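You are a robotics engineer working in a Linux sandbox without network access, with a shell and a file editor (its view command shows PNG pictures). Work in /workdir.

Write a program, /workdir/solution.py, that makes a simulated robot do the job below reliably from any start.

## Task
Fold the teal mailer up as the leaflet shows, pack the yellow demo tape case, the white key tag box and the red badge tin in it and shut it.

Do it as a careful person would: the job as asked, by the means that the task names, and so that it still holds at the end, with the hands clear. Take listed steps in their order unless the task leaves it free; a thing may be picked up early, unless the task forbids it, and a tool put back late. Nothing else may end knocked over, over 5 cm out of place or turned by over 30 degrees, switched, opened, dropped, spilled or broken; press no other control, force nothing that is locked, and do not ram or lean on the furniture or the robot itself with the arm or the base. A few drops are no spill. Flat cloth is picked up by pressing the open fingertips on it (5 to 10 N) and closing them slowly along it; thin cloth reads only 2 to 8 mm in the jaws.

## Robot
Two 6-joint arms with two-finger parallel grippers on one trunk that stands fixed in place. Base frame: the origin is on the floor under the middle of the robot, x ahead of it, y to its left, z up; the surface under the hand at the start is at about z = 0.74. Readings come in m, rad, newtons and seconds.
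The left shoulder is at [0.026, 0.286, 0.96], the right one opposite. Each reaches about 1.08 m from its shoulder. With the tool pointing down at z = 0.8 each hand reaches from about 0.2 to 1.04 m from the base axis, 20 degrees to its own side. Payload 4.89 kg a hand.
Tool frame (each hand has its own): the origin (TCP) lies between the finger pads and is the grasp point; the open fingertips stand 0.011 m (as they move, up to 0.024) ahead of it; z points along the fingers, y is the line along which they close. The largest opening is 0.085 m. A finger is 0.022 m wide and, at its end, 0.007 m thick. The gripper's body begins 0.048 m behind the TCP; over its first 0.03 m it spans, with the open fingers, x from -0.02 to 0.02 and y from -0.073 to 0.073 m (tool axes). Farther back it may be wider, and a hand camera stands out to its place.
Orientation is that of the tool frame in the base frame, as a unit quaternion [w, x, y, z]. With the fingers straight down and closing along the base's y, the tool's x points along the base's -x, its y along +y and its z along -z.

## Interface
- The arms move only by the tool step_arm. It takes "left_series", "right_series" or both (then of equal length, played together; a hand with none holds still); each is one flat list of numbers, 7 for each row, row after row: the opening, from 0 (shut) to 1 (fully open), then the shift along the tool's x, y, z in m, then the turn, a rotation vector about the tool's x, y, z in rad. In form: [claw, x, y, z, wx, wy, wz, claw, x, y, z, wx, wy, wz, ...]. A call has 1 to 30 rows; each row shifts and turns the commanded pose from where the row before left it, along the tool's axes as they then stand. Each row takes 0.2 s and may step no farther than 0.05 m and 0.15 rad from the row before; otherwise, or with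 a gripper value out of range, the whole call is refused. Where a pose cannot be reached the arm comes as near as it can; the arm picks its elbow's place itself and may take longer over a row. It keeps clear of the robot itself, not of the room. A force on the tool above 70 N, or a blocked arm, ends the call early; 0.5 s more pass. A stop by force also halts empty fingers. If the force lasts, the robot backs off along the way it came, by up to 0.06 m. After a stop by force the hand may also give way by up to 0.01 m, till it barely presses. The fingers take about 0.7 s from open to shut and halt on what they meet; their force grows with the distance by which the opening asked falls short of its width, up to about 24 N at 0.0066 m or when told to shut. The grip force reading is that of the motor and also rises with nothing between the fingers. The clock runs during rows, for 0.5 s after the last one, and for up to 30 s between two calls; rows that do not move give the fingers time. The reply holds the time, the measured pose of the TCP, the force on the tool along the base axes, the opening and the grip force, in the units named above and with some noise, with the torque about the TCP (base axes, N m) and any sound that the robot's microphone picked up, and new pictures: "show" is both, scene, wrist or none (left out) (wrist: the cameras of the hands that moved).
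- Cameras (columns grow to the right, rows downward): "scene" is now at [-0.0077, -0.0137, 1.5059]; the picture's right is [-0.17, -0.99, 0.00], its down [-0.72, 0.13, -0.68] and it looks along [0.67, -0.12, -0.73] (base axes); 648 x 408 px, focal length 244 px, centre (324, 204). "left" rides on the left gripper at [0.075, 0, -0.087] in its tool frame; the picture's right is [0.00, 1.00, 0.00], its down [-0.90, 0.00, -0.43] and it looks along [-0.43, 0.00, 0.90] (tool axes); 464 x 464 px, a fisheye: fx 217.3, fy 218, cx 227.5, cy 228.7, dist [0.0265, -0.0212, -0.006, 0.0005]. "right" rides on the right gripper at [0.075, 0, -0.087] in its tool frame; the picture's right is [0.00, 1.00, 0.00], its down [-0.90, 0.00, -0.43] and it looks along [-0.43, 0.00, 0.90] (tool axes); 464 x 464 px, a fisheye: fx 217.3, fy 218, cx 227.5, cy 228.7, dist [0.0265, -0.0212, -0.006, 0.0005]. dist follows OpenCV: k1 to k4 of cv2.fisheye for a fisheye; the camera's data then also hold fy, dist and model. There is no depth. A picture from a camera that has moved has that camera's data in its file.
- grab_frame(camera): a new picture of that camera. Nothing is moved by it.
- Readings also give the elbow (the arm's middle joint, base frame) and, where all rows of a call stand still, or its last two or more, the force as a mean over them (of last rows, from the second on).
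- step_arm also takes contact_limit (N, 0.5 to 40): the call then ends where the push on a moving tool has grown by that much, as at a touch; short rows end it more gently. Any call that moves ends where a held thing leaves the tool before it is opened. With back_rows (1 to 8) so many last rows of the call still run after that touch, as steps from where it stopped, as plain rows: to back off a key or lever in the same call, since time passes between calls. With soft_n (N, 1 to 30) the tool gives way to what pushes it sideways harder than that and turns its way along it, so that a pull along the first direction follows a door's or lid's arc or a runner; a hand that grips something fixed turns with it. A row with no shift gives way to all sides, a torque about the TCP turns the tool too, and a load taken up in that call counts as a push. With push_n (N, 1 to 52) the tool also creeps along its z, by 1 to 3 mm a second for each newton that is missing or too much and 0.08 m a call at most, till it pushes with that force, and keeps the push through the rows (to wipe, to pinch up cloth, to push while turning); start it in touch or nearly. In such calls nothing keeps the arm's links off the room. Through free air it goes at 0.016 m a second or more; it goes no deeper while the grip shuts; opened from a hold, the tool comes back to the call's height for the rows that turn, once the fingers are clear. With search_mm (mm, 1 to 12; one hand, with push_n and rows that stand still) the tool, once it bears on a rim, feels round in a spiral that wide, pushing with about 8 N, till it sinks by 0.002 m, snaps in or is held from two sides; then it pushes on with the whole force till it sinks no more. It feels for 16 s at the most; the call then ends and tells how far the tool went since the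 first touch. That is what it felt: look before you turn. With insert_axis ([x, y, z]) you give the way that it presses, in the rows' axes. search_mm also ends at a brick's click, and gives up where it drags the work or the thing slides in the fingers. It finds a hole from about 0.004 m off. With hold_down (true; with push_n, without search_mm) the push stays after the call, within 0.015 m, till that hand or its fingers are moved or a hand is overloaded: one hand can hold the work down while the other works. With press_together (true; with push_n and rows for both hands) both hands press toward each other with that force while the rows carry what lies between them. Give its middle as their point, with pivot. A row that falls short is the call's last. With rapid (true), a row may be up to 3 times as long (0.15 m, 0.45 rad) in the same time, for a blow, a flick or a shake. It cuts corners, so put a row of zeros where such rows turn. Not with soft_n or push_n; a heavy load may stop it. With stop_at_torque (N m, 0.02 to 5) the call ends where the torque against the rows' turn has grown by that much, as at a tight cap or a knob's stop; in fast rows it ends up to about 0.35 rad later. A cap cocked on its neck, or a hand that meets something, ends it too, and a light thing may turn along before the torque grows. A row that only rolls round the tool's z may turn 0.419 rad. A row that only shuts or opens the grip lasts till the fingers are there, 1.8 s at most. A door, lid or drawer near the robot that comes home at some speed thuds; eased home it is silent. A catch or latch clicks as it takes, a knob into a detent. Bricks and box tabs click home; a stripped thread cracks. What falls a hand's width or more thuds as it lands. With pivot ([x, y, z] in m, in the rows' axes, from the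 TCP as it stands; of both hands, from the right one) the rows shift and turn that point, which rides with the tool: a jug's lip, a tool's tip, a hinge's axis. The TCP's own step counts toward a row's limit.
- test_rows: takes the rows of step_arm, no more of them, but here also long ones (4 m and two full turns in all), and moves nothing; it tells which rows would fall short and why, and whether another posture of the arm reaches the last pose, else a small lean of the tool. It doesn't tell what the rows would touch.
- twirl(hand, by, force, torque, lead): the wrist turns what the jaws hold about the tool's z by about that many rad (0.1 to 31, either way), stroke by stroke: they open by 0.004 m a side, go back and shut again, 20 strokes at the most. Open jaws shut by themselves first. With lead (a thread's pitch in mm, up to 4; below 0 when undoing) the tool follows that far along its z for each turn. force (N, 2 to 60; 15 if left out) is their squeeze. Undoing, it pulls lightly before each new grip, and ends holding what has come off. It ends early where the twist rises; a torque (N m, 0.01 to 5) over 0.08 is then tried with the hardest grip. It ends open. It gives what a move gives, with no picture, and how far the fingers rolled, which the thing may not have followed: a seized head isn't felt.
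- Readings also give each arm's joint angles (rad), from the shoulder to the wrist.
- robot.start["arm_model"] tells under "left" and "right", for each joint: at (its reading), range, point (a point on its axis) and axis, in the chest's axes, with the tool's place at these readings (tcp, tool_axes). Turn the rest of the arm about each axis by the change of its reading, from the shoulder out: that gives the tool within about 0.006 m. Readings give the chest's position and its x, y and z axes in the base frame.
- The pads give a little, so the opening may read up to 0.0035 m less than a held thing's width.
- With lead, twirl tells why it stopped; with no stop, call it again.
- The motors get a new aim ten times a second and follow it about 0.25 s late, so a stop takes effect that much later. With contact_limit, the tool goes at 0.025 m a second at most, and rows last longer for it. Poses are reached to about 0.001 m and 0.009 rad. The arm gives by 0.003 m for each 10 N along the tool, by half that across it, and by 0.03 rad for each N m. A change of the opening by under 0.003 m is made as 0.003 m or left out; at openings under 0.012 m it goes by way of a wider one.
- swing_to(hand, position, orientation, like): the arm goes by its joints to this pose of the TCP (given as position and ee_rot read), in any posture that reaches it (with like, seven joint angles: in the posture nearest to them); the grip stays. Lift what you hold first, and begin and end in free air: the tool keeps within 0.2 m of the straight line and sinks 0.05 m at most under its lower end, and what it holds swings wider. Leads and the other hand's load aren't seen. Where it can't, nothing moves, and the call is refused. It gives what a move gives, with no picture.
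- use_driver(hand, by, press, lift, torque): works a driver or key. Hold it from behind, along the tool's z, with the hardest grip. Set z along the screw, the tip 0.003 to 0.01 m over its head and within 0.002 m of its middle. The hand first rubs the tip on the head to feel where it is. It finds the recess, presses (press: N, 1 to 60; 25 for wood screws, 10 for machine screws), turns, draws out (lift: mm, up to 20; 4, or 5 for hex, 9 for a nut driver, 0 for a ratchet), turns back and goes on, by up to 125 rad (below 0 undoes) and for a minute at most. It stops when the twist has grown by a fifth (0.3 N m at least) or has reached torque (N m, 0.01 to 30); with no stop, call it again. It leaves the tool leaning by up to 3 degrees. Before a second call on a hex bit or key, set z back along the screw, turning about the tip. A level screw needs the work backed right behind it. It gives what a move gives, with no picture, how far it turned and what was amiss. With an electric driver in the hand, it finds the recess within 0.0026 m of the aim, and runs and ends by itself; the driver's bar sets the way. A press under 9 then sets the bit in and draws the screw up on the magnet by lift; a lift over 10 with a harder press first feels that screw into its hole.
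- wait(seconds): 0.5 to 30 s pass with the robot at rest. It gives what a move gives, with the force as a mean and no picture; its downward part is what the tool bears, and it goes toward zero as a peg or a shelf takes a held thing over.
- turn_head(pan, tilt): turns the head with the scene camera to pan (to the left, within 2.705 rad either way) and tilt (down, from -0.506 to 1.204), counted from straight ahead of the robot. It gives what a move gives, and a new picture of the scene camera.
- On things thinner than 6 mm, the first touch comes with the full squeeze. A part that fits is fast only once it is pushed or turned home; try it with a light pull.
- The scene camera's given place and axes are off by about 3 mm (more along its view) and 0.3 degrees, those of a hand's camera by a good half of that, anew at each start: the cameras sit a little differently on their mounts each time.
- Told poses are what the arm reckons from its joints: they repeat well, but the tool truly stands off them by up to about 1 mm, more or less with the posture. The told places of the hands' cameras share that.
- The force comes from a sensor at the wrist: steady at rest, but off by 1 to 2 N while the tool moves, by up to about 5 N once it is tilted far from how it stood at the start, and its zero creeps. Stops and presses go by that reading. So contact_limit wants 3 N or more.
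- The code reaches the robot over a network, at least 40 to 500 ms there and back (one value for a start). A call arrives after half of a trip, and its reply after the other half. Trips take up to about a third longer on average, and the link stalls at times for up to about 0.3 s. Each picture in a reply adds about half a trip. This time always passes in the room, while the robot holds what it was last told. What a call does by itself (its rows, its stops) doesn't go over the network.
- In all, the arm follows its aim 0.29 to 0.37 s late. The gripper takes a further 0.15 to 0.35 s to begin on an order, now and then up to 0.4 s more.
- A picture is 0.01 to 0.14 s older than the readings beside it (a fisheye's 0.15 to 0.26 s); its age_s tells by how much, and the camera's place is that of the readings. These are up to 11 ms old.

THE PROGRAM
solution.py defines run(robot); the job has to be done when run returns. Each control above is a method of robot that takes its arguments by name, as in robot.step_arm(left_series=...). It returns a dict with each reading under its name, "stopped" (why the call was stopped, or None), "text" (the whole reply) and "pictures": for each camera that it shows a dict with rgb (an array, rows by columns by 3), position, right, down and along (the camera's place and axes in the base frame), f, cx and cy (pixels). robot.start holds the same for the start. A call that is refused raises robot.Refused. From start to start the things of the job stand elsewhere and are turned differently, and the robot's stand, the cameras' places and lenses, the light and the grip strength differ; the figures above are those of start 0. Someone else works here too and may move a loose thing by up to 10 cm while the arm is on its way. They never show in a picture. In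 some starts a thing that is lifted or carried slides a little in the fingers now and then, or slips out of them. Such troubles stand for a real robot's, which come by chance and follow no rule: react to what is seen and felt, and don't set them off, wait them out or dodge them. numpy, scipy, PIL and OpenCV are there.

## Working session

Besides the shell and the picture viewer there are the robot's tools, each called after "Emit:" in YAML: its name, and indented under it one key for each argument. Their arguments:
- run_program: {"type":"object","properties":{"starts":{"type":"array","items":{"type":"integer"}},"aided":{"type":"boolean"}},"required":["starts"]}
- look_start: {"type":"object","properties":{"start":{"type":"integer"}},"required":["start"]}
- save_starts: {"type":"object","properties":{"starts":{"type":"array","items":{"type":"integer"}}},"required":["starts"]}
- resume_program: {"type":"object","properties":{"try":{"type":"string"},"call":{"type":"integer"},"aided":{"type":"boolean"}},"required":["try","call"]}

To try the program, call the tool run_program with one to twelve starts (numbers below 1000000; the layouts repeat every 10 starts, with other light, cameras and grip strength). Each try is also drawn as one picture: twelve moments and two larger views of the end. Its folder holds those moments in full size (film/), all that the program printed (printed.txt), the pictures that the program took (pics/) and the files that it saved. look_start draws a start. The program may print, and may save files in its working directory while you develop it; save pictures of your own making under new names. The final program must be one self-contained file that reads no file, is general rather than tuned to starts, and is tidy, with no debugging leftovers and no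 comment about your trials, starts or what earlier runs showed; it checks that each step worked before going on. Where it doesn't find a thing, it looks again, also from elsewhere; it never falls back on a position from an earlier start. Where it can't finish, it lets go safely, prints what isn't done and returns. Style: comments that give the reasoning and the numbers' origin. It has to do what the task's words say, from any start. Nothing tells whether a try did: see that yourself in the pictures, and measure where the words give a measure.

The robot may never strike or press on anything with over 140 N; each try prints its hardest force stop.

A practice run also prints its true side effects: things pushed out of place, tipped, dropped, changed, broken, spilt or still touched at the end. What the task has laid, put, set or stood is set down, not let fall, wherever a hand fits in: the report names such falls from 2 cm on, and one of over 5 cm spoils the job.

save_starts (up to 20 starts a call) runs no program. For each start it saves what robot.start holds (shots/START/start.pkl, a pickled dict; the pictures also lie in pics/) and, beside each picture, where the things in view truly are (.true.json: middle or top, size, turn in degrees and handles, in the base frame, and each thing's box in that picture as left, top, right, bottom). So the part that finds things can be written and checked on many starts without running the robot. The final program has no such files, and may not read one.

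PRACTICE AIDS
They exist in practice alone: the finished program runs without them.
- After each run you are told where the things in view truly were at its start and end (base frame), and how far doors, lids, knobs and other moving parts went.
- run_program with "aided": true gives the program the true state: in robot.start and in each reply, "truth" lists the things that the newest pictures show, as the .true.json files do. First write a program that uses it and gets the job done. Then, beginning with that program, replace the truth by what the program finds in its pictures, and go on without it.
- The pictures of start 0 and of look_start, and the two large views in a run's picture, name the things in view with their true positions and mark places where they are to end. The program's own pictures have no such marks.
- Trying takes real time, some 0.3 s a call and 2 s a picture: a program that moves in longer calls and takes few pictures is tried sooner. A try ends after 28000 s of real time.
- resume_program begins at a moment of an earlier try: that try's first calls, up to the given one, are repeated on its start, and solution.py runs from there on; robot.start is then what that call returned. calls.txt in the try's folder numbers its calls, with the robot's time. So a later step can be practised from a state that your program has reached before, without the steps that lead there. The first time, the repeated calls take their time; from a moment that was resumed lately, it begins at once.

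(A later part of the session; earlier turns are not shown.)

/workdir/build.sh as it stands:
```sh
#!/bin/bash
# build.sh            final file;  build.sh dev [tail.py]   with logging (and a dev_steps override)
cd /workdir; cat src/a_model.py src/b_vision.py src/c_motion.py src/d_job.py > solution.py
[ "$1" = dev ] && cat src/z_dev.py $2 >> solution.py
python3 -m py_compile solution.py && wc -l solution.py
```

```bash
cd /workdir && cat src/z_dev.py; cat tools/slip_tail.py; cat tools/pk.sh; cat resume.sh; cat tools/ed.py; cat tools/dv.py; ls tools runs | head -120
```

```text
# ======================= DEV ONLY =======================
import time, builtins, traceback
np.set_printoptions(precision=1, suppress=True, linewidth=200)
def log(*a):
    with open('log.txt', 'a') as f: builtins.print(*a, file=f)
SHORT={'teal mailer ':'','right ':'R','left ':'L','front ':'F','back ':'B','outer wall':'out','inner wall':'in','wall top':'top','lid wing':'wing','tuck flap':'flap'}
def short(n):
    for k, v in SHORT.items(): n = n.replace(k, v)
    return n
class Spy:
    def __init__(s, r):
        s.r, s.start, s.Refused, s.T, s.n, s.job = r, r.start, r.Refused, {}, 0, None
        s.take(r.start)
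        if 'arm_model' not in s.start: s.start = {**s.start, 'arm_model': {h: {'point': [[0, 0, 0]]} for h in SIDES}}
    def take(s, r):
        s.fresh = {t['name'] for t in r.get('truth') or []}
        for t in r.get('truth') or []:
            o = s.T.get(t['name'])
            if o and 'centre' in t and 'now' not in t and np.linalg.norm(vec(*o['centre']) - t['centre']) > 0.012 and 'mailer ' not in t['name']:
                log('     ~ truth', t['name'], 1000 * vec(*o['centre']), '->', 1000 * vec(*t['centre']), t['yaw'], 'tilt', t.get('tilt'))
            s.T[t['name']] = t
    def __getattr__(s, k):
        def f(**kw):
            r = getattr(s.r, k)(**kw); s.n += 1; s.take(r)
            extra = ' ; '.join(l for l in r['text'].split('\n') if not l.startswith(('left_', 'right_', 'clock', 'chest', 'head pan', 'left joints allow', 'right joints allow')))
            extra = extra.replace('the force on the tool changed by as much as was asked', 'TOUCH')
            extra = re.sub(r'; the commanded pose.*', '', extra)
            if k == 'grab_frame':
                import json
                with open('truth.txt', 'a') as f: f.write(json.dumps({'n': s.n, 'pos': [float(x) for x in r['pictures'][kw['camera']]['position']], 'T': s.T}) + '\n')
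            if k == 'test_rows' and s.show_tests: log('#%d test_rows' % s.n, {a: b for a, b in r.items() if a != 'text'}, r['text'][:400]); s.show_tests -= 1
            if k == 'step_arm' and s.job:
                o = []
                for h in s.job.hands:
                    if h.name + '_series' in kw:
                        q = r[h.name + '_ee_rot']; R = Rotation.from_quat([*q[1:], q[0]]).as_matrix(); g = 1000 * r[h.name + '_finger_gap']
                        tip = s.job.frame.from_base(1000 * vec(*r[h.name + '_position']) + R[:, 2] * tip_ahead(min(g, 85)))
                        o.append('%s %s F %s%s' % (h.name[0], tip, vec(*r[h.name + '_contact_force']) @ s.job.frame.axes, ' gap %.1f' % g if g > .5 else ''))
                log('#%d t%.0f' % (s.n, r['clock']), ' | '.join(o), extra[:130])
                if s.verbose and (f := truth_frame(s)):
                    m = s.T['teal mailer']
                    log('        ', ', '.join('%s %.0f%s' % (short(n), t['now'], '?' * (n not in s.fresh)) for n, t in sorted(s.T.items()) if 'now' in t and any(w in n for w in s.verbose)),
                        'box', s.job.frame.from_base(1000 * vec(*m['centre'])), 'yaw', m['yaw'], 'tilt', m.get('tilt'))
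            elif 'heard' in extra: log('#%d' % s.n, k, extra[:100])
            return r
        return f
    show_tests = 0; verbose = ()
def truth_frame(spy, name='teal mailer'):
    t = spy.T.get(name)
    return t and Frame(*(1000 * vec(*t['centre'][:2])), 740, t['yaw'])
def spy_on(job, spy):
    spy.job = job
    def err(f):
        t = truth_frame(spy)
        return t.offset(f) if t else vec(*f.origin, f.yaw)
    def wrapm(name, after):
        old = getattr(job, name)
        def new(*a, **k):
            t = time.process_time(); r = old(*a, **k); after(r, a, time.process_time() - t); return r
        setattr(job, name, new)
    seen = {}
    g = globals(); old_match = g['mailer_match']
    def match(views, frame, folds):
        seen['m'] = old_match(views, frame, folds); seen['f'] = frame; seen['folds'] = folds; return seen['m']
    g['mailer_match'] = match
    def mail(tag):
        def after(r, a, dt):
            tr = {short(n): t['now'] for n, t in spy.T.items() if 'now' in t}
            names = {'back wall', 'lid', *(a[2] if tag == 'mailer' else ())}
            log('  V #%d' % spy.n, tag, r, 'match %.2f' % seen['m'], 'seen err', err(seen['f']), 'used', err(job.frame),
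                ', '.join('%s %.0f/%s' % (short(n), seen['folds'][n], tr.get(short(n))) for n in names if n in seen['folds']), '%.1fs' % dt)
        return after
    wrapm('blank_in', mail('blank')); wrapm('blank_stayed', mail('stayed')); wrapm('mailer_in', mail('mailer'))
    def sv(r, a, dt):
        b = spy.T.get('order board')
        log('  V survey edge', job.edge.origin, job.edge.yaw, 'board', job.board.frame.origin, job.board.frame.yaw, 'true', b and 1000 * vec(*b['centre']), 'work', job.work_spot.origin)
    wrapm('survey', sv)
    for th in THINGS:
        for m in ('search', 'refine'):
            def mk(th=th, m=m, old=getattr(th, m)):
                def new(views, *a):
                    depth[0] += 1; t0 = time.process_time(); q, l = old(views, *a); depth[0] -= 1
                    t = spy.T.get(th.name)
                    if not depth[0]:
                        e = np.r_[l.frame.origin + (0, 0, l.size[2] / 2) - 1000 * vec(*t['centre']), wrap(l.frame.yaw - t['yaw'], -90, 180) * ('tin' not in th.name)] if t else l.frame.origin
                        log('  V #%d' % spy.n, m, th.name, '%.2f' % q, 'err', e, l.size, 'tilt', t and t.get('tilt'), '%.1fs' % (time.process_time() - t0))
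                    return q, l
                return new
            setattr(th, m, mk())
    def state(r, a, dt):
        f = truth_frame(spy)
        if f: log('  S', ', '.join('%s %.0f%s' % (short(n), t['now'], '?' * (n not in spy.fresh)) for n, t in sorted(spy.T.items()) if 'now' in t and abs(t['now']) > 2),
            [(n.split()[-1], f.from_base(1000 * vec(*t['centre'])).round().tolist(), round(t['yaw'] - f.yaw), t.get('tilt')) for n, t in spy.T.items() if any(n == x.name for x in THINGS) and 'right outer wall' in job.folds])
    for n in ('fold_end_walls', 'fold_ears', 'lock_side_wall', 'pack', 'fold_lid_panels', 'shut_lid'): wrapm(n, state)
depth = [0]
real_run, RealJob = run, Job
def run(robot):
    spy = Spy(robot)
    class DevJob(RealJob):
        def __init__(s, r):
            RealJob.__init__(s, r); spy_on(s, spy)
        def steps(s):
            out = dev_steps(s, spy) or RealJob.steps(s)
            def mk(n, f):
                def g():
                    log('==', n); dump(s, spy, n)
                    try: f()
                    except Exception as e: log('EXC', repr(e), [(t.name, t.lineno) for t in traceback.extract_tb(e.__traceback__)]); raise
                return g
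            return [(n, mk(n, f)) for n, f in out]
    globals()['Job'] = DevJob
    real_run(spy)
def plain(x):
    if isinstance(x, Frame): return 'Frame(%r,%r,%r,%r)' % (*map(float, x.origin), float(x.yaw))
    if isinstance(x, Lying): return 'Lying(%s,%s)' % (plain(x.frame), plain(x.size))
    if isinstance(x, np.ndarray): return 'np.array(%r)' % x.tolist()
    if isinstance(x, dict): return '{%s}' % ','.join('%s:%s' % (plain(k), plain(v)) for k, v in x.items())
    if isinstance(x, (tuple, list)): return '(%s)' % ''.join(plain(v) + ',' for v in x)
    if isinstance(x, np.generic): return repr(x.item())
    if any(x is t for t in THINGS): return 'THINGS[%d]' % THINGS.index(x)
    return repr(x)
def dump(job, spy, name):
    st = {'job': {k: v for k, v in vars(job).items() if k not in ('arms', 'hands', 'left', 'right') and not callable(v)}, 'frame': job.frame,
          'hands': [{k: v for k, v in vars(h).items() if k != 'arms'} for h in job.hands]}
    with open('state.txt', 'a') as f: f.write('%d|%s|%s\n' % (spy.n, name, plain(st)))
def restore(job, spy, n, name, st):
    vars(job).update(st['job']); job.arms.frame = st['frame']; spy.n = n
    for h, d in zip(job.hands, st['hands']): vars(h).update(d)
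    steps = RealJob.steps(job)
    return steps[[x[0] for x in steps].index(name):]
def dev_steps(job, spy): return None
_steps = dev_steps
def dev_steps(job, spy):
    out = _steps(job, spy)
    put, count = job.put_in, {}
    def put_in(thing, *a):
        k = THINGS.index(thing); plan = PLAN.get(k, [])
        if not plan: return put(thing, *a)
        j, share = plan.pop(0); n = [0]; call = job.arms.call
        def bad(control, **kw):
            if control == 'step_arm' and 'left_series' in kw:
                n[0] += 1
                if n[0] == j + 1:
                    rows = np.reshape(kw['left_series'], (-1, 7)); r = max(1, int(len(rows) * share))
                    rows = np.vstack([rows[:r], [[min(1, (job.left.held + 30) / 85), 0, 0, 0, 0, 0, 0]], [[0, 0, 0, 0, 0, 0, 0]] * 1])[-30:]
                    call(control, left_series=[float(x) for x in rows[:-1].ravel()]); job.arms.wait(0.5)
                    call(control, left_series=[0.0] * 21)
                    job.arms.reply = {**job.arms.reply, 'stopped': 'x', 'text': 'stopped in row %d: the held thing left the tool' % r}
                    log('== SLIP', thing.name, j, share); return
            call(control, **kw)
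        job.arms.call = bad
        try: return put(thing, *a)
        finally: del job.arms.call
    job.put_in = put_in
    return out[:STEPS]
grep -v "mailer True\|^#.* gap [0-9.]* $\|^#.*\] $" runs/$1*/log.txt | sed 's/  */ /g; s/Bwall.*Rtop [0-9?]*//' | cut -c1-190
#!/bin/bash
# resume.sh RUN 'step words' : builds a dev solution that goes on from that step; prints the call number
cd /workdir; L=$(grep "^[0-9]*|[^|]*$2" runs/$1*/state.txt | tail -1); IFS='|' read n name st <<< "$L"
echo "def dev_steps(job, spy): return restore(job, spy, $n, '$name', $st)" > /tmp/tail.py; [ -n "$3" ] && cat $3 >> /tmp/tail.py
./build.sh dev /tmp/tail.py; echo call $n
A,B,C,D,Z=('/workdir/src/%s.py'%n for n in ('a_model','b_vision','c_motion','d_job','z_dev'))
def sub(path, old, new):
    s=open(path).read(); assert s.count(old)==1, (s.count(old), old); open(path,'w').write(s.replace(old,new))
def between(path, a, b, new):
    s=open(path).read(); assert s.count(a)==1,(s.count(a),a); i=s.index(a); j=s.index(b,i) if b else len(s); open(path,'w').write(s[:i]+new+s[j:])
import sys,glob,re,json; sys.path.insert(0,'/workdir/tools')
exec(open('/workdir/src/a_model.py').read()+open('/workdir/src/b_vision.py').read())
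from vw import load,save
np.set_printoptions(precision=1,suppress=True,linewidth=200)
def V(run,n):
    f=sorted(glob.glob(f'/workdir/runs/{run}*/pics/{n:03d}_*.png'))[-1]; return View(load(f))
def outline(im,cover,col):
    cv2.drawContours(im,cv2.findContours(np.uint8(cover),cv2.RETR_LIST,1)[0],-1,col,1)
def crop(v,im,P,r=70,k=3):
    c=np.int32(v.project(np.array(P,float))); im=np.pad(im,((300,300),(300,300),(0,0)))
    c=np.clip(c,-200,660)
    return cv2.resize(im[c[1]+300-r:c[1]+300+r,c[0]+300-r:c[0]+300+r],None,fx=k,fy=k,interpolation=cv2.INTER_NEAREST)
def grid(T,n,p='/workdir/pics/s.png'):
    T=list(T)
    while len(T)%n: T.append(T[0]*0)
    save(p,np.vstack([np.hstack(T[i:i+n]) for i in range(0,len(T),n)]))
def dataset():
    out=[]
    for d in sorted(glob.glob('/workdir/runs/044_*')):
        fs=sorted(glob.glob(d+'/pics/*.png'))[3:]; T=json.loads(open(d+'/truth.txt').readlines()[-1])['T']
        L=[Lying(Frame(*(1000*vec(*T[th.name]['centre'][:2])),749,T[th.name]['yaw']),size) for th,size in zip(THINGS,((109,17,69),KEY_BOX,TIN))]
        b=T['order board']; m=T['teal mailer']
        out.append(dict(name=d[-2:],views=[View(load(f)) for f in fs],true=L,board=Frame(*(1000*vec(*b['centre'][:2])),740,b['yaw']),blank=Frame(*(1000*vec(*m['centre'][:2])),740,m['yaw'])))
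    return out
def shots(run):
    """(call, View, true frame, true folds) of every grab of an aided dev run"""
    d=glob.glob(f'/workdir/runs/{run}*')[0]; fs=[f for f in sorted(glob.glob(d+'/pics/*.png')) if not f.split('/')[-1].startswith('000')]
    out=[]
    for l,f in zip(open(d+'/truth.txt'),fs):
        j=json.loads(l); T=j['T']; m=T['teal mailer']
        folds={n.replace('teal mailer ','').replace('lid wing','wing').replace('tuck flap','flap'):t['now'] for n,t in T.items() if 'now' in t}
        out.append((j['n'],f,Frame(*(1000*vec(*m['centre'][:2])),740,m['yaw']),folds,T))
    return out
def overlay(v,frame,folds,col=(255,0,255),im=None):
    im=np.uint8(v.rgb).copy() if im is None else im; outline(im,v.mailer_cover(frame,mailer_faces(folds)),col); return im
def tealmap(v):
    return np.uint8(np.dstack([128-127*v.teal,128+127*v.teal,128+0*v.teal]))
runs:
002_start0
003_start0
004_start0
005_start0
006_start8
007_start8
008_start8
009_start8
010_start8
011_start2
012_start3
013_start4
014_start4
015_start4
016_start2
017_start2
018_start0
019_start7
020_start7
021_start3
022_start3
023_start3
024_start3
025_start3
026_start3
027_start3
028_start3
029_start3
030_start3
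031_start3
032_start3
033_start0
033_start4
033_start8
034_start8
035_start8
036_start8
037_start8
038_start8
039_start1
039_start2
039_start9
040_start1
041_start1
041_start2
041_start9
042_start2
043_start2
044_start20
044_start21
044_start23
044_start24
044_start25
044_start26
044_start27
044_start28
044_start29
044_start32
045_start2
046_start2
047_start2
048_start30
048_start31
048_start33
048_start34
048_start35
049_start36
049_start37
049_start38
049_start39
049_start42
050_start36
051_start36
052_start36
053_start36
054_start36
055_start36
056_start36
057_start36
058_start37
059_start37
060_start37
061_start37

tools:
dv.py
ed.py
pk.sh
sheet.py
slip_tail.py
tables.py
tr.py
vw.py
```

```bash
cd /workdir && cp -r src bak/src_061 && ./build.sh dev && bash tools/pk.sh 061 | grep -v "~ truth" | head -90; nproc
```

```text
1670 solution.py
== pack the yellow demo tape case
 V #238 search yellow demo tape case 0.96 err [-0.8 0.6 0.5 0. ] (109, 17, 69) tilt 0 0.2s
 V #245 refine yellow demo tape case 0.99 err [-0.4 0.6 0.5 0. ] (109, 17, 69) tilt 0 0.1s
#259 t624 l [ 0.3 -28. 139. ] F [ 0.4 -0.3 0.5] gap 47.3 heard: thud
== SLIP yellow demo tape case 3 1.0
 V #270 search yellow demo tape case 0.93 err [-0.5 -8.4 0. 1.2] (109, 17, 69) tilt 0 0.2s
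 S  [('case', [3.0, -26.0, 37.0], 2, 0), ('box', [-342.0, -7.0, 17.0], 191, 0), ('tin', [-351.0, 123.0, 18.0], 0, 0)]
== pack the white key tag box
 V #280 search white key tag box 0.92 err [ 0.5 -1.7 0.5 3. ] (74, 40, 17) tilt 0 1.9s
 V #287 refine white key tag box 0.95 err [ 1.6 -2. 0.5 2. ] (74, 40, 17) tilt 0 0.3s
== SLIP white key tag box 3 1.0
 V #312 search white key tag box 0.78 err [ 0.9 -2.2 0. -20.2] (74, 40, 17) tilt 0 1.9s
 S  [('case', [3.0, -26.0, 37.0], 2, 0), ('box', [0.0, 17.0, 11.0], 185, 0), ('tin', [-351.0, 123.0, 18.0], 0, 0)]
== pack the red badge tin
 V #322 search red badge tin 0.99 err [-1.2 -0.2 0. -0. ] (54, 54, 18) tilt 0 0.1s
 V #329 refine red badge tin 0.99 err [-0.1 -1. 0. -0. ] (54, 54, 18) tilt 0 0.1s
== SLIP red badge tin 2 0.85
 V #350 search red badge tin 0.04 err [-14.5 -44. -10.5 -0. ] (54, 54, 18) tilt 157 0.1s
 V #350 search red badge tin 0.01 err [ 21.4 -46.2 6.5 0. ] (54, 54, 18) tilt 157 0.1s
 V #357 search red badge tin 0.82 err [206.6 464.2 -4. -0. ] (54, 54, 18) tilt 157 0.1s
 V #364 refine red badge tin 0.86 err [214.3 475.6 -13.3 -0. ] (54, 54, 18) tilt 157 0.1s
#367 t788 l [-533.7 239.1 20.3] F [ 0.7 -0.2 2.1] gap 78.3 stopped in row 6 (left hand): TOUCH
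 V #376 search red badge tin 0.73 err [212. 469. -13.3 0. ] (54, 54, 18) tilt 157 0.1s
 V #383 refine red badge tin 0.85 err [212.1 481.4 -13.3 0. ] (54, 54, 18) tilt 157 0.1s
#386 t813 l [-538.8 234.8 20.2] F [ 0.3 -1.3 1.3] gap 78.3 stopped in row 5 (left hand): TOUCH
 V #395 search red badge tin 0.69 err [212.3 473.6 -13.3 0. ] (54, 54, 18) tilt 157 0.1s
 V #402 refine red badge tin 0.86 err [212.7 481.3 -13.3 0. ] (54, 54, 18) tilt 157 0.1s
#405 t837 l [-540. 235. 20.8] F [0.2 0.1 2.5] gap 78.3 stopped in row 5 (left hand): TOUCH
 V #414 search red badge tin 0.80 err [210.5 472.7 -13.3 0. ] (54, 54, 18) tilt 157 0.1s
 V #421 refine red badge tin 0.86 err [212.9 482. -13.3 0. ] (54, 54, 18) tilt 157 0.1s
#424 t862 l [-540. 235.3 20.7] F [-0.2 -0.7 0.8] gap 78.3 stopped in row 5 (left hand): TOUCH
 V #433 search red badge tin 0.63 err [212.8 473.7 -13.3 0. ] (54, 54, 18) tilt 157 0.1s
 V #440 refine red badge tin 0.86 err [212.8 479.7 -13.3 0. ] (54, 54, 18) tilt 157 0.1s
#443 t885 l [-538.1 235.7 20.7] F [ 0.7 -1. 1.8] gap 78.3 stopped in row 5 (left hand): TOUCH
EXC Trouble('it keeps getting away') [('g', 1646), ('<lambda>', 790), ('new', 1598), ('pack', 1336)]
2
```

Emit:
run_program:
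  starts: [50,51,52,53]
  aided: true

```text
start 50: the program ran to its end; ended at 835 s after 380 calls; force stops 0; side effects: none; picture: runs/062_start50/film.png
truly, at the start (base frame, m): teal mailer middle [0.67, -0.254, 0.741], turned -77.0 degrees; yellow demo tape case middle [0.84, 0.075, 0.783], turned -90.0 degrees; teal mailer inside top [0.674, -0.253, 0.743], turned -77.0 degrees; white key tag box middle [0.648, 0.111, 0.757], turned -27.0 degrees; red badge tin middle [0.76, 0.075, 0.758], turned -90.0 degrees; teal mailer right front ear middle [0.605, -0.388, 0.741], turned to -0.0 degrees (shut 90.0, open 0.0); teal mailer front wall middle [0.578, -0.275, 0.741], turned to 0.0 degrees (shut 90.0, open 0.0); teal mailer right outer wall middle [0.699, -0.38, 0.741], turned to -0.0 degrees (shut 90.0, open 0.0); teal mailer right wall top middle [0.707, -0.418, 0.741], turned to 0.0 degrees (shut 90.0, open 0.0); teal mailer right inner wall middle [0.716, -0.455, 0.741], turned to 0.0 degrees (shut 90.0, open 0.0); teal mailer left front ear middle [0.553, -0.161, 0.741], turned to -0.0 degrees (shut 90.0, open 0.0); teal mailer right back ear middle [0.787, -0.347, 0.741], turned to 0.0 degrees (shut 90.0, open 0.0); teal mailer back wall middle [0.762, -0.233, 0.741], turned to -0.0 degrees (shut 90.0, open 0.0); teal mailer left outer wall middle [0.641, -0.128, 0.741], turned to -0.0 degrees (shut 90.0, open 0.0); teal mailer left wall top middle [0.633, -0.09, 0.741], turned to 0.0 degrees (shut 90.0, open 0.0); order board middle [0.75, 0.075, 0.744], turned -90.0 degrees
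truly, at the end (base frame, m): teal mailer left wall top middle [0.698, -0.113, 0.812], turned to 91.9 degrees (shut 90.0, open 0.0); teal mailer right wall top middle [0.694, -0.293, 0.812], turned to 92.6 degrees (shut 90.0, open 0.0); order board middle [0.75, 0.075, 0.744], turned -90.0 degrees; teal mailer left outer wall middle [0.698, -0.11, 0.777], turned to 89.6 degrees (shut 90.0, open 0.0); teal mailer right outer wall middle [0.694, -0.297, 0.777], turned to 89.6 degrees (shut 90.0, open 0.0); teal mailer left lid wing middle [0.698, -0.122, 0.787], turned to 91.1 degrees (shut 90.0, open 0.0); teal mailer right lid wing middle [0.695, -0.285, 0.787], turned to 89.2 degrees (shut 90.0, open 0.0); yellow patch plug middle [0.862, 0.178, 0.754], turned -90.0 degrees; teal mailer lid middle [0.697, -0.203, 0.813], turned to 88.6 degrees (shut 90.0, open 0.0); teal mailer back wall middle [0.755, -0.204, 0.777], turned to 90.6 degrees (shut 90.0, open 0.0); green patch plug middle [0.862, 0.218, 0.754], turned -90.0 degrees; teal mailer tuck flap middle [0.64, -0.202, 0.782], turned to 91.0 degrees (shut 90.0, open 0.0); teal mailer front wall middle [0.637, -0.202, 0.777], turned to 89.4 degrees (shut 90.0, open 0.0); red patch plug middle [0.862, 0.258, 0.754], turned -90.0 degrees; yellow patch lead middle [0.995, 0.178, 0.752]; blue patch plug middle [0.862, 0.298, 0.754], turned -90.0 degrees
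truly, parts that move: teal mailer right front ear turns from 90 (shut) to 0 (open) degrees: -0 at the start, -24.3 to 166 on the way, 89.5 at the end; teal mailer front wall turns from 90 (shut) to 0 (open) degrees: 0 at the start, -2.3 to 146.9 on the way, 89.4 at the end; teal mailer right outer wall turns from 90 (shut) to 0 (open) degrees: -0 at the start, -0.1 to 90.3 on the way, 89.6 at the end; teal mailer right wall top turns from 90 (shut) to 0 (open) degrees: 0 at the start, -1.2 to 99.7 on the way, 92.6 at the end; teal mailer right inner wall turns from 90 (shut) to 0 (open) degrees: 0 at the start, 0 to 110.7 on the way, 86.8 at the end; teal mailer left front ear turns from 90 (shut) to 0 (open) degrees: -0 at the start, -24.3 to 167.3 on the way, 89.5 at the end; teal mailer right back ear turns from 90 (shut) to 0 (open) degrees: 0 at the start, -77.4 to 150.1 on the way, 89.5 at the end; teal mailer back wall turns from 90 (shut) to 0 (open) degrees: -0 at the start, -0.8 to 162.2 on the way, 90.6 at the end
The mailer is folded, packed and shut.

start 51: the program ran to its end; ended at 867 s after 405 calls; force stops 0; side effects: none; picture: runs/062_start51/film.png
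truly, at the start (base frame, m): teal mailer middle [0.788, -0.257, 0.741], turned -115.0 degrees; yellow demo tape case middle [0.89, 0.075, 0.783], turned -90.0 degrees; teal mailer inside top [0.792, -0.258, 0.743], turned -115.0 degrees; white key tag box middle [0.707, 0.029, 0.757], turned 59.0 degrees; red badge tin middle [0.81, 0.075, 0.758], turned -90.0 degrees; teal mailer right inner wall middle [0.702, -0.444, 0.741], turned to 0.0 degrees (shut 90.0, open 0.0); teal mailer right wall top middle [0.718, -0.41, 0.741], turned to 0.0 degrees (shut 90.0, open 0.0); teal mailer right front ear middle [0.655, -0.324, 0.741], turned to -0.0 degrees (shut 90.0, open 0.0); teal mailer right outer wall middle [0.734, -0.374, 0.741], turned to -0.0 degrees (shut 90.0, open 0.0); order board middle [0.8, 0.075, 0.744], turned -90.0 degrees; teal mailer right back ear middle [0.824, -0.401, 0.741], turned to 0.0 degrees (shut 90.0, open 0.0); teal mailer front wall middle [0.702, -0.218, 0.741], turned to 0.0 degrees (shut 90.0, open 0.0); teal mailer left front ear middle [0.752, -0.112, 0.741], turned to -0.0 degrees (shut 90.0, open 0.0); yellow patch plug middle [0.912, 0.178, 0.754], turned -90.0 degrees; green patch plug middle [0.912, 0.218, 0.754], turned -90.0 degrees; teal mailer back wall middle [0.874, -0.296, 0.741], turned to -0.0 degrees (shut 90.0, open 0.0)
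truly, at the end (base frame, m): teal mailer left wall top middle [0.715, -0.108, 0.813], turned to 87.1 degrees (shut 90.0, open 0.0); teal mailer right wall top middle [0.709, -0.289, 0.812], turned to 92.7 degrees (shut 90.0, open 0.0); order board middle [0.8, 0.075, 0.744], turned -90.0 degrees; teal mailer left outer wall middle [0.715, -0.105, 0.777], turned to 89.6 degrees (shut 90.0, open 0.0); teal mailer left lid wing middle [0.714, -0.116, 0.787], turned to 89.1 degrees (shut 90.0, open 0.0); teal mailer right outer wall middle [0.709, -0.292, 0.777], turned to 89.6 degrees (shut 90.0, open 0.0); teal mailer left inner wall middle [0.714, -0.112, 0.778], turned to 92.3 degrees (shut 90.0, open 0.0); teal mailer right lid wing middle [0.71, -0.281, 0.787], turned to 89.6 degrees (shut 90.0, open 0.0); teal mailer lid middle [0.712, -0.198, 0.813], turned to 88.5 degrees (shut 90.0, open 0.0); teal mailer back wall middle [0.77, -0.2, 0.777], turned to 90.8 degrees (shut 90.0, open 0.0); yellow patch plug middle [0.912, 0.178, 0.754], turned -90.0 degrees; teal mailer tuck flap middle [0.656, -0.197, 0.782], turned to 91.1 degrees (shut 90.0, open 0.0); teal mailer front wall middle [0.652, -0.197, 0.777], turned to 89.4 degrees (shut 90.0, open 0.0); green patch plug middle [0.912, 0.218, 0.754], turned -90.0 degrees; red patch plug middle [0.912, 0.258, 0.754], turned -90.0 degrees; blue patch plug middle [0.912, 0.298, 0.754], turned -90.0 degrees
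truly, parts that move: teal mailer right inner wall turns from 90 (shut) to 0 (open) degrees: 0 at the start, 0 to 110.3 on the way, 86.7 at the end; teal mailer right wall top turns from 90 (shut) to 0 (open) degrees: 0 at the start, -1.2 to 99.5 on the way, 92.7 at the end; teal mailer right front ear turns from 90 (shut) to 0 (open) degrees: -0 at the start, -24.9 to 165 on the way, 89.5 at the end; teal mailer right outer wall turns from 90 (shut) to 0 (open) degrees: -0 at the start, -0 to 90.3 on the way, 89.6 at the end; teal mailer right back ear turns from 90 (shut) to 0 (open) degrees: 0 at the start, -77.4 to 151.5 on the way, 89.5 at the end; teal mailer front wall turns from 90 (shut) to 0 (open) degrees: 0 at the start, -2.5 to 147.1 on the way, 89.4 at the end; teal mailer left front ear turns from 90 (shut) to 0 (open) degrees: -0 at the start, -24.9 to 166.8 on the way, 89.5 at the end; teal mailer back wall turns from 90 (shut) to 0 (open) degrees: -0 at the start, -1.1 to 162.2 on the way, 90.8 at the end
The mailer is folded, packed and shut.

start 52: the program ran to its end; ended at 850 s after 381 calls; force stops 0; side effects: none; picture: runs/062_start52/film.png
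truly, at the start (base frame, m): teal mailer middle [0.652, -0.195, 0.741], turned -114.0 degrees; yellow demo tape case middle [0.74, 0.125, 0.783], turned -90.0 degrees; teal mailer inside top [0.655, -0.197, 0.743], turned -114.0 degrees; white key tag box middle [0.556, 0.08, 0.757], turned 178.0 degrees; red badge tin middle [0.66, 0.125, 0.758], turned -90.0 degrees; yellow patch plug middle [0.762, 0.228, 0.754], turned -90.0 degrees; order board middle [0.65, 0.125, 0.744], turned -90.0 degrees; green patch plug middle [0.762, 0.268, 0.754], turned -90.0 degrees; teal mailer right back ear middle [0.689, -0.34, 0.741], turned to 0.0 degrees (shut 90.0, open 0.0); red patch plug middle [0.762, 0.308, 0.754], turned -90.0 degrees; teal mailer right outer wall middle [0.599, -0.313, 0.741], turned to -0.0 degrees (shut 90.0, open 0.0); teal mailer right wall top middle [0.583, -0.348, 0.741], turned to 0.0 degrees (shut 90.0, open 0.0); blue patch plug middle [0.762, 0.348, 0.754], turned -90.0 degrees; teal mailer right inner wall middle [0.567, -0.383, 0.741], turned to 0.0 degrees (shut 90.0, open 0.0); teal mailer back wall middle [0.738, -0.234, 0.741], turned to -0.0 degrees (shut 90.0, open 0.0); teal mailer right lid wing middle [0.778, -0.371, 0.741], turned to 0.0 degrees (shut 90.0, open 0.0)
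truly, at the end (base frame, m): teal mailer left wall top middle [0.691, -0.112, 0.812], turned to 91.7 degrees (shut 90.0, open 0.0); teal mailer right wall top middle [0.688, -0.292, 0.812], turned to 91.2 degrees (shut 90.0, open 0.0); teal mailer left outer wall middle [0.691, -0.109, 0.777], turned to 89.6 degrees (shut 90.0, open 0.0); teal mailer left lid wing middle [0.691, -0.12, 0.787], turned to 89.1 degrees (shut 90.0, open 0.0); teal mailer right outer wall middle [0.688, -0.296, 0.777], turned to 89.6 degrees (shut 90.0, open 0.0); teal mailer right lid wing middle [0.689, -0.284, 0.787], turned to 90.0 degrees (shut 90.0, open 0.0); order board middle [0.65, 0.125, 0.744], turned -90.0 degrees; teal mailer lid middle [0.69, -0.202, 0.813], turned to 88.7 degrees (shut 90.0, open 0.0); teal mailer back wall middle [0.748, -0.203, 0.777], turned to 90.6 degrees (shut 90.0, open 0.0); yellow patch plug middle [0.762, 0.228, 0.754], turned -90.0 degrees; blue t-shirt middle [0.877, -0.623, 0.774], its own corners (two of the hem, then the upper outer ends) [[0.877, -0.692, 0.742], [0.877, -0.636, 0.741], [0.971, -0.596, 0.741], [0.795, -0.683, 0.745]], the middle of its top edge [0.882, -0.532, 0.741], 21% lying open; teal mailer tuck flap middle [0.634, -0.201, 0.782], turned to 91.0 degrees (shut 90.0, open 0.0); teal mailer front wall middle [0.63, -0.201, 0.777], turned to 89.5 degrees (shut 90.0, open 0.0); green patch plug middle [0.762, 0.268, 0.754], turned -90.0 degrees; yellow patch lead middle [0.895, 0.228, 0.752]; green patch lead middle [0.895, 0.268, 0.752]
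truly, parts that move: teal mailer right back ear turns from 90 (shut) to 0 (open) degrees: 0 at the start, -76.2 to 150.4 on the way, 89.5 at the end; teal mailer right outer wall turns from 90 (shut) to 0 (open) degrees: -0 at the start, -0 to 90.3 on the way, 89.6 at the end; teal mailer right wall top turns from 90 (shut) to 0 (open) degrees: 0 at the start, -1.2 to 99.5 on the way, 91.2 at the end; teal mailer right inner wall turns from 90 (shut) to 0 (open) degrees: 0 at the start, 0 to 109.4 on the way, 88.2 at the end; teal mailer back wall turns from 90 (shut) to 0 (open) degrees: -0 at the start, -1.3 to 161.8 on the way, 90.6 at the end; teal mailer right lid wing turns from 90 (shut) to 0 (open) degrees: 0 at the start, 0 to 152.9 on the way, 90 at the end; teal mailer left back ear turns from 90 (shut) to 0 (open) degrees: 0 at the start, -76.2 to 148 on the way, 89.5 at the end; teal mailer left outer wall turns from 90 (shut) to 0 (open) degrees: -0 at the start, -0 to 90.3 on the way, 89.6 at the end
The mailer is folded, packed and shut.

start 53: the program ran to its end; ended at 868 s after 382 calls; force stops 0; side effects: none; picture: runs/062_start53/film.png
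truly, at the start (base frame, m): teal mailer middle [0.672, -0.256, 0.741], turned -108.0 degrees; yellow demo tape case middle [0.733, 0.123, 0.783], turned -89.0 degrees; teal mailer inside top [0.676, -0.257, 0.743], turned -108.0 degrees; white key tag box middle [0.554, 0.165, 0.757], turned -14.0 degrees; red badge tin middle [0.653, 0.122, 0.758], turned -89.0 degrees; order board middle [0.643, 0.121, 0.744], turned -89.0 degrees; teal mailer right outer wall middle [0.632, -0.379, 0.741], turned to -0.0 degrees (shut 90.0, open 0.0); teal mailer back wall middle [0.762, -0.285, 0.741], turned to -0.0 degrees (shut 90.0, open 0.0); teal mailer front wall middle [0.582, -0.227, 0.741], turned to 0.0 degrees (shut 90.0, open 0.0); teal mailer right back ear middle [0.724, -0.395, 0.741], turned to 0.0 degrees (shut 90.0, open 0.0); teal mailer right front ear middle [0.547, -0.338, 0.741], turned to -0.0 degrees (shut 90.0, open 0.0); teal mailer right wall top middle [0.62, -0.416, 0.741], turned to 0.0 degrees (shut 90.0, open 0.0); teal mailer right inner wall middle [0.608, -0.452, 0.741], turned to 0.0 degrees (shut 90.0, open 0.0); teal mailer left outer wall middle [0.712, -0.133, 0.741], turned to -0.0 degrees (shut 90.0, open 0.0); teal mailer left back ear middle [0.796, -0.174, 0.741], turned to 0.0 degrees (shut 90.0, open 0.0); teal mailer left front ear middle [0.619, -0.117, 0.741], turned to -0.0 degrees (shut 90.0, open 0.0)
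truly, at the end (base frame, m): teal mailer left wall top middle [0.692, -0.115, 0.812], turned to 91.7 degrees (shut 90.0, open 0.0); teal mailer right wall top middle [0.696, -0.295, 0.812], turned to 92.2 degrees (shut 90.0, open 0.0); teal mailer left outer wall middle [0.692, -0.112, 0.777], turned to 89.6 degrees (shut 90.0, open 0.0); teal mailer left lid wing middle [0.693, -0.123, 0.787], turned to 89.1 degrees (shut 90.0, open 0.0); teal mailer right outer wall middle [0.696, -0.299, 0.777], turned to 89.6 degrees (shut 90.0, open 0.0); teal mailer right lid wing middle [0.696, -0.287, 0.787], turned to 89.1 degrees (shut 90.0, open 0.0); order board middle [0.643, 0.121, 0.744], turned -89.0 degrees; teal mailer lid middle [0.695, -0.205, 0.813], turned to 88.7 degrees (shut 90.0, open 0.0); teal mailer back wall middle [0.752, -0.204, 0.777], turned to 90.6 degrees (shut 90.0, open 0.0); yellow patch plug middle [0.762, 0.228, 0.754], turned -90.0 degrees; blue t-shirt middle [0.877, -0.623, 0.774], its own corners (two of the hem, then the upper outer ends) [[0.877, -0.692, 0.742], [0.877, -0.636, 0.741], [0.971, -0.596, 0.741], [0.795, -0.683, 0.745]], the middle of its top edge [0.882, -0.532, 0.741], 21% lying open; teal mailer tuck flap middle [0.638, -0.206, 0.782], turned to 91.0 degrees (shut 90.0, open 0.0); teal mailer front wall middle [0.634, -0.206, 0.777], turned to 89.4 degrees (shut 90.0, open 0.0); green patch plug middle [0.762, 0.268, 0.754], turned -90.0 degrees; yellow patch lead middle [0.895, 0.228, 0.752]; red patch plug middle [0.762, 0.308, 0.754], turned -90.0 degrees
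truly, parts that move: teal mailer right outer wall turns from 90 (shut) to 0 (open) degrees: -0 at the start, -0 to 90.3 on the way, 89.6 at the end; teal mailer back wall turns from 90 (shut) to 0 (open) degrees: -0 at the start, -1.2 to 162 on the way, 90.6 at the end; teal mailer front wall turns from 90 (shut) to 0 (open) degrees: 0 at the start, -2.3 to 147.1 on the way, 89.4 at the end; teal mailer right back ear turns from 90 (shut) to 0 (open) degrees: 0 at the start, -76.7 to 145 on the way, 89.5 at the end; teal mailer right front ear turns from 90 (shut) to 0 (open) degrees: -0 at the start, -25 to 164.9 on the way, 89.5 at the end; teal mailer right wall top turns from 90 (shut) to 0 (open) degrees: 0 at the start, -1.1 to 98.4 on the way, 92.2 at the end; teal mailer right inner wall turns from 90 (shut) to 0 (open) degrees: 0 at the start, 0 to 108.9 on the way, 87.3 at the end; teal mailer left outer wall turns from 90 (shut) to 0 (open) degrees: -0 at the start, -0 to 90.3 on the way, 89.6 at the end
The mailer is folded, packed and shut.
```

```bash
cd /workdir; for s in 50 51 52 53; do echo "--- $s"; grep -h "^  V.*\(search\|refine\)\|EXC\|mailer False\|^  S.*case" runs/062_start$s/log.txt | sed 's/  */ /g; s/Bwall.*Rtop [0-9?]*//' | cut -c1-170; done; cat runs/062_start50/printed.txt | head
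```

```text
--- 50
 V #4 search yellow demo tape case 0.98 err [-5. -2.3 0.5 -0.4] (109, 17, 69) tilt 0 0.1s
 V #4 search white key tag box 0.95 err [-1.6 -0.3 0.5 0. ] (74, 40, 17) tilt 0 1.4s
 V #4 search red badge tin 0.98 err [-3.1 0.9 0. -0. ] (54, 54, 18) tilt 0 0.1s
 S  [('case', [-345.0, 270.0, 43.0], 0, 0), ('box', [-381.0, 78.0, 17.0], 63, 0), ('tin', [-345.0, 190.0, 18.0], 0, 0)]
 V #187 search yellow demo tape case 0.95 err [-2.7 -0.4 0.5 -0.4] (109, 17, 69) tilt 0 0.2s
 V #194 refine yellow demo tape case 0.99 err [-1.2 1.1 0.5 0.4] (109, 17, 69) tilt 0 0.1s
 V #219 refine yellow demo tape case 0.81 err [-1.3 -4.2 0.1 1.3] (109, 17, 69) tilt 0 0.1s
 S  [('case', [3.0, -27.0, 37.0], 0, 0), ('box', [-312.0, -37.0, 17.0], 63, 0), ('tin', [-276.0, 75.0, 18.0], 0, 0)]
 V #226 search white key tag box 1.01 err [-2.9 -1.8 0.5 -1. ] (74, 40, 17) tilt 0 1.8s
 V #233 refine white key tag box 0.91 err [-2.2 -6.1 0.5 1. ] (74, 40, 17) tilt 0 0.3s
 V #258 refine white key tag box 0.70 err [-1.4 3.8 0.1 -1.2] (74, 40, 17) tilt 0 0.2s
 S  [('case', [3.0, -27.0, 37.0], 0, 0), ('box', [3.0, 27.0, 11.0], 0, 0), ('tin', [-276.0, 74.0, 18.0], 0, 0)]
 V #265 search red badge tin 0.99 err [-3.2 -0.8 0. -0. ] (54, 54, 18) tilt 0 0.1s
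 V #272 refine red badge tin 0.99 err [-2.9 0. 0. -0. ] (54, 54, 18) tilt 0 0.1s
 V #297 refine red badge tin 0.99 err [-2.2 3.2 -0.4 0. ] (54, 54, 18) tilt 0 0.1s
 S  [('case', [3.0, -27.0, 37.0], 0, 0), ('box', [3.0, 27.0, 11.0], 0, 0), ('tin', [3.0, 23.0, 29.0], 0, 0)]
 S , flap 41? [('case', [3.0, -27.0, 37.0], 0, 0), ('box', [4.0, 27.0, 11.0], 0, 0), ('tin', [3.0, 23.0, 29.0], 0, 0)]
 S , flap 91? [('case', [2.0, -28.0, 38.0], 0, 0), ('box', [4.0, 27.0, 11.0], 0, 0), ('tin', [3.0, 22.0, 29.0], 0, 0)]
--- 51
 V #4 search yellow demo tape case 0.98 err [ 3.2 -4.2 0.5 0. ] (109, 17, 69) tilt 0 0.1s
 V #4 search white key tag box 0.71 err [ 2.6 -3.3 0.5 0. ] (74, 40, 17) tilt 0 1.3s
 V #4 search red badge tin 0.97 err [ 3.7 -1.9 0. -0. ] (54, 54, 18) tilt 0 0.1s
 S  [('case', [-352.0, 270.0, 43.0], 0, 0), ('box', [-306.0, 87.0, 17.0], 149, 0), ('tin', [-352.0, 190.0, 18.0], 0, 0)]
 V #197 search yellow demo tape case 0.97 err [ 4. -1.5 0.5 -0.8] (109, 17, 69) tilt 0 0.2s
 V #204 refine yellow demo tape case 0.99 err [-1.3 -3.7 0.5 0. ] (109, 17, 69) tilt 0 0.1s
 V #229 refine yellow demo tape case 0.84 err [ -2.1 -11.9 0.5 2.5] (109, 17, 69) tilt 0 0.1s
 S  [('case', [-6.0, -27.0, 37.0], -1, 0), ('box', [-232.0, 7.0, 17.0], 149, 0), ('tin', [-278.0, 110.0, 18.0], 0, 0)]
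 V #236 search white key tag box 0.90 err [ 4. -1.2 0.5 -7. ] (74, 40, 17) tilt 0 1.9s
 V #243 refine white key tag box 0.86 err [ 3.5 -2.7 0.5 -4. ] (74, 40, 17) tilt 0 0.2s
 V #268 refine white key tag box 0.29 err [ -1. -0.6 0.5 -10.8] (74, 40, 17) tilt 0 0.2s
 V #276 search white key tag box 0.81 err [ -1. -4. 0.5 -20.8] (74, 40, 17) tilt 0 2.0s
 S  [('case', [-6.0, -27.0, 37.0], -1, 0), ('box', [-2.0, 16.0, 11.0], 183, 0), ('tin', [-278.0, 110.0, 18.0], 0, 0)]
 V #286 search red badge tin 0.98 err [ 3.7 -1.9 0. -0. ] (54, 54, 18) tilt 0 0.1s
 V #293 refine red badge tin 0.99 err [ 3.7 -1.9 0. -0. ] (54, 54, 18) tilt 0 0.1s
 V #318 refine red badge tin 0.99 err [ 0.6 -4.5 0. 0. ] (54, 54, 18) tilt 0 0.0s
 S  [('case', [-6.0, -27.0, 37.0], -1, 0), ('box', [-2.0, 16.0, 11.0], 183, 0), ('tin', [-1.0, 17.0, 29.0], 0, 0)]
 S , flap 42? [('case', [-7.0, -26.0, 37.0], 0, 0), ('box', [-1.0, 16.0, 11.0], 184, 0), ('tin', [-1.0, 17.0, 29.0], 0, 0)]
 S , flap 91? [('case', [-6.0, -27.0, 38.0], 0, 0), ('box', [-2.0, 16.0, 11.0], 184, 0), ('tin', [-1.0, 17.0, 29.0], 0, 0)]
--- 52
 V #4 search yellow demo tape case 0.98 err [-3.1 -3.1 0.5 0.4] (109, 17, 69) tilt 0 0.1s
 V #4 search white key tag box 0.93 err [-1.1 -2.5 0.5 0. ] (74, 40, 17) tilt 0 1.3s
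 V #4 search red badge tin 0.80 err [-1.5 -2. 0. -0. ] (54, 54, 18) tilt 0 0.1s
 S  [('case', [-347.0, 273.0, 43.0], 0, 0), ('box', [-302.0, 89.0, 17.0], 268, 0), ('tin', [-347.0, 193.0, 18.0], 0, 0)]
 V #186 search yellow demo tape case 0.96 err [-2.3 -0.9 0.5 0. ] (109, 17, 69) tilt 0 0.2s
 V #193 refine yellow demo tape case 0.99 err [-1.6 0.2 0.5 0. ] (109, 17, 69) tilt 0 0.1s
 V #218 refine yellow demo tape case 0.99 err [-2.9 -1.2 0.1 0.4] (109, 17, 69) tilt 0 0.1s
 S  [('case', [2.0, -31.0, 37.0], -1, 0), ('box', [-279.0, -128.0, 17.0], 268, 0), ('tin', [-324.0, -24.0, 18.0], 0, 0)]
 V #225 search white key tag box 0.98 err [-1.7 -3.5 0.5 -1. ] (74, 40, 17) tilt 0 1.8s
 V #232 refine white key tag box 0.93 err [-0.6 2. 0.5 1. ] (74, 40, 17) tilt 0 0.2s
 V #257 refine white key tag box 1.01 err [-1.9 2.7 0.1 1.1] (74, 40, 17) tilt 0 0.2s
 S  [('case', [2.0, -31.0, 37.0], -1, 0), ('box', [1.0, 20.0, 11.0], -2, 0), ('tin', [-324.0, -24.0, 18.0], 0, 0)]
 V #264 search red badge tin 0.99 err [-2.3 -2. 0. -0. ] (54, 54, 18) tilt 0 0.1s
 V #271 refine red badge tin 0.99 err [-1.8 -1.5 0. -0. ] (54, 54, 18) tilt 0 0.1s
 V #296 refine red badge tin 0.99 err [-1.6 2.4 -0.4 0. ] (54, 54, 18) tilt 0 0.1s
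 S  [('case', [2.0, -31.0, 37.0], -1, 0), ('box', [1.0, 20.0, 11.0], -2, 0), ('tin', [2.0, 20.0, 29.0], 0, 0)]
 S , flap 41? [('case', [3.0, -31.0, 37.0], -1, 0), ('box', [2.0, 20.0, 11.0], -2, 0), ('tin', [3.0, 20.0, 29.0], 0, 0)]
 S , flap 91? [('case', [3.0, -33.0, 38.0], 0, 0), ('box', [2.0, 19.0, 11.0], -2, 0), ('tin', [3.0, 19.0, 29.0], 1, 0)]
--- 53
 V #4 search yellow demo tape case 0.98 err [-3.9 -3.4 0.5 2. ] (109, 17, 69) tilt 0 0.1s
 V #4 search white key tag box 0.98 err [-6. -4. 0.5 0. ] (74, 40, 17) tilt 0 1.3s
 V #4 search red badge tin 0.97 err [-5.3 -4. 0. 0. ] (54, 54, 18) tilt 0 0.1s
 S  [('case', [-351.0, 267.0, 43.0], 1, 0), ('box', [-393.0, 88.0, 17.0], 76, 0), ('tin', [-350.0, 187.0, 18.0], 1, 0)]
 V #188 search yellow demo tape case 0.96 err [-4.2 -0.8 0.5 0.9] (109, 17, 69) tilt 0 0.2s
 V #195 refine yellow demo tape case 0.99 err [-2.1 2.3 0.5 -0.2] (109, 17, 69) tilt 0 0.1s
 V #220 refine yellow demo tape case 0.98 err [-2.5 -0.7 0.2 0.9] (109, 17, 69) tilt 0 0.1s
 S  [('case', [4.0, -30.0, 37.0], 0, 0), ('box', [-363.0, -131.0, 17.0], 76, 0), ('tin', [-320.0, -32.0, 18.0], 1, 0)]
 V #227 search white key tag box 1.01 err [-4.2 -4.7 0.5 0. ] (74, 40, 17) tilt 0 1.8s
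 V #234 refine white key tag box 0.95 err [ 0.4 -8.8 0.5 7. ] (74, 40, 17) tilt 0 0.2s
 V #260 refine white key tag box 0.77 err [ 0.9 5.6 0.2 11.1] (74, 40, 17) tilt 0 0.2s
 S  [('case', [4.0, -30.0, 37.0], 0, 0), ('box', [0.0, 8.0, 11.0], 173, 0), ('tin', [-320.0, -32.0, 18.0], 1, 0)]
 V #267 search red badge tin 0.99 err [-4.8 -2.5 0. -0. ] (54, 54, 18) tilt 0 0.1s
 V #274 refine red badge tin 0.99 err [-4. -2.2 0. -0. ] (54, 54, 18) tilt 0 0.0s
 V #299 refine red badge tin 0.99 err [-0. 3.1 -0.3 -0. ] (54, 54, 18) tilt 0 0.0s
 S  [('case', [4.0, -30.0, 37.0], 0, 0), ('box', [0.0, 8.0, 11.0], 173, 0), ('tin', [2.0, 19.0, 29.0], 1, 0)]
 S , flap 40? [('case', [4.0, -30.0, 37.0], 1, 0), ('box', [1.0, 8.0, 11.0], 174, 0), ('tin', [2.0, 19.0, 29.0], 2, 0)]
 S , flap 91? [('case', [4.0, -31.0, 38.0], 1, 0), ('box', [1.0, 7.0, 11.0], 174, 0), ('tin', [2.0, 18.0, 29.0], 2, 0)]
The mailer is folded, packed and shut.
```

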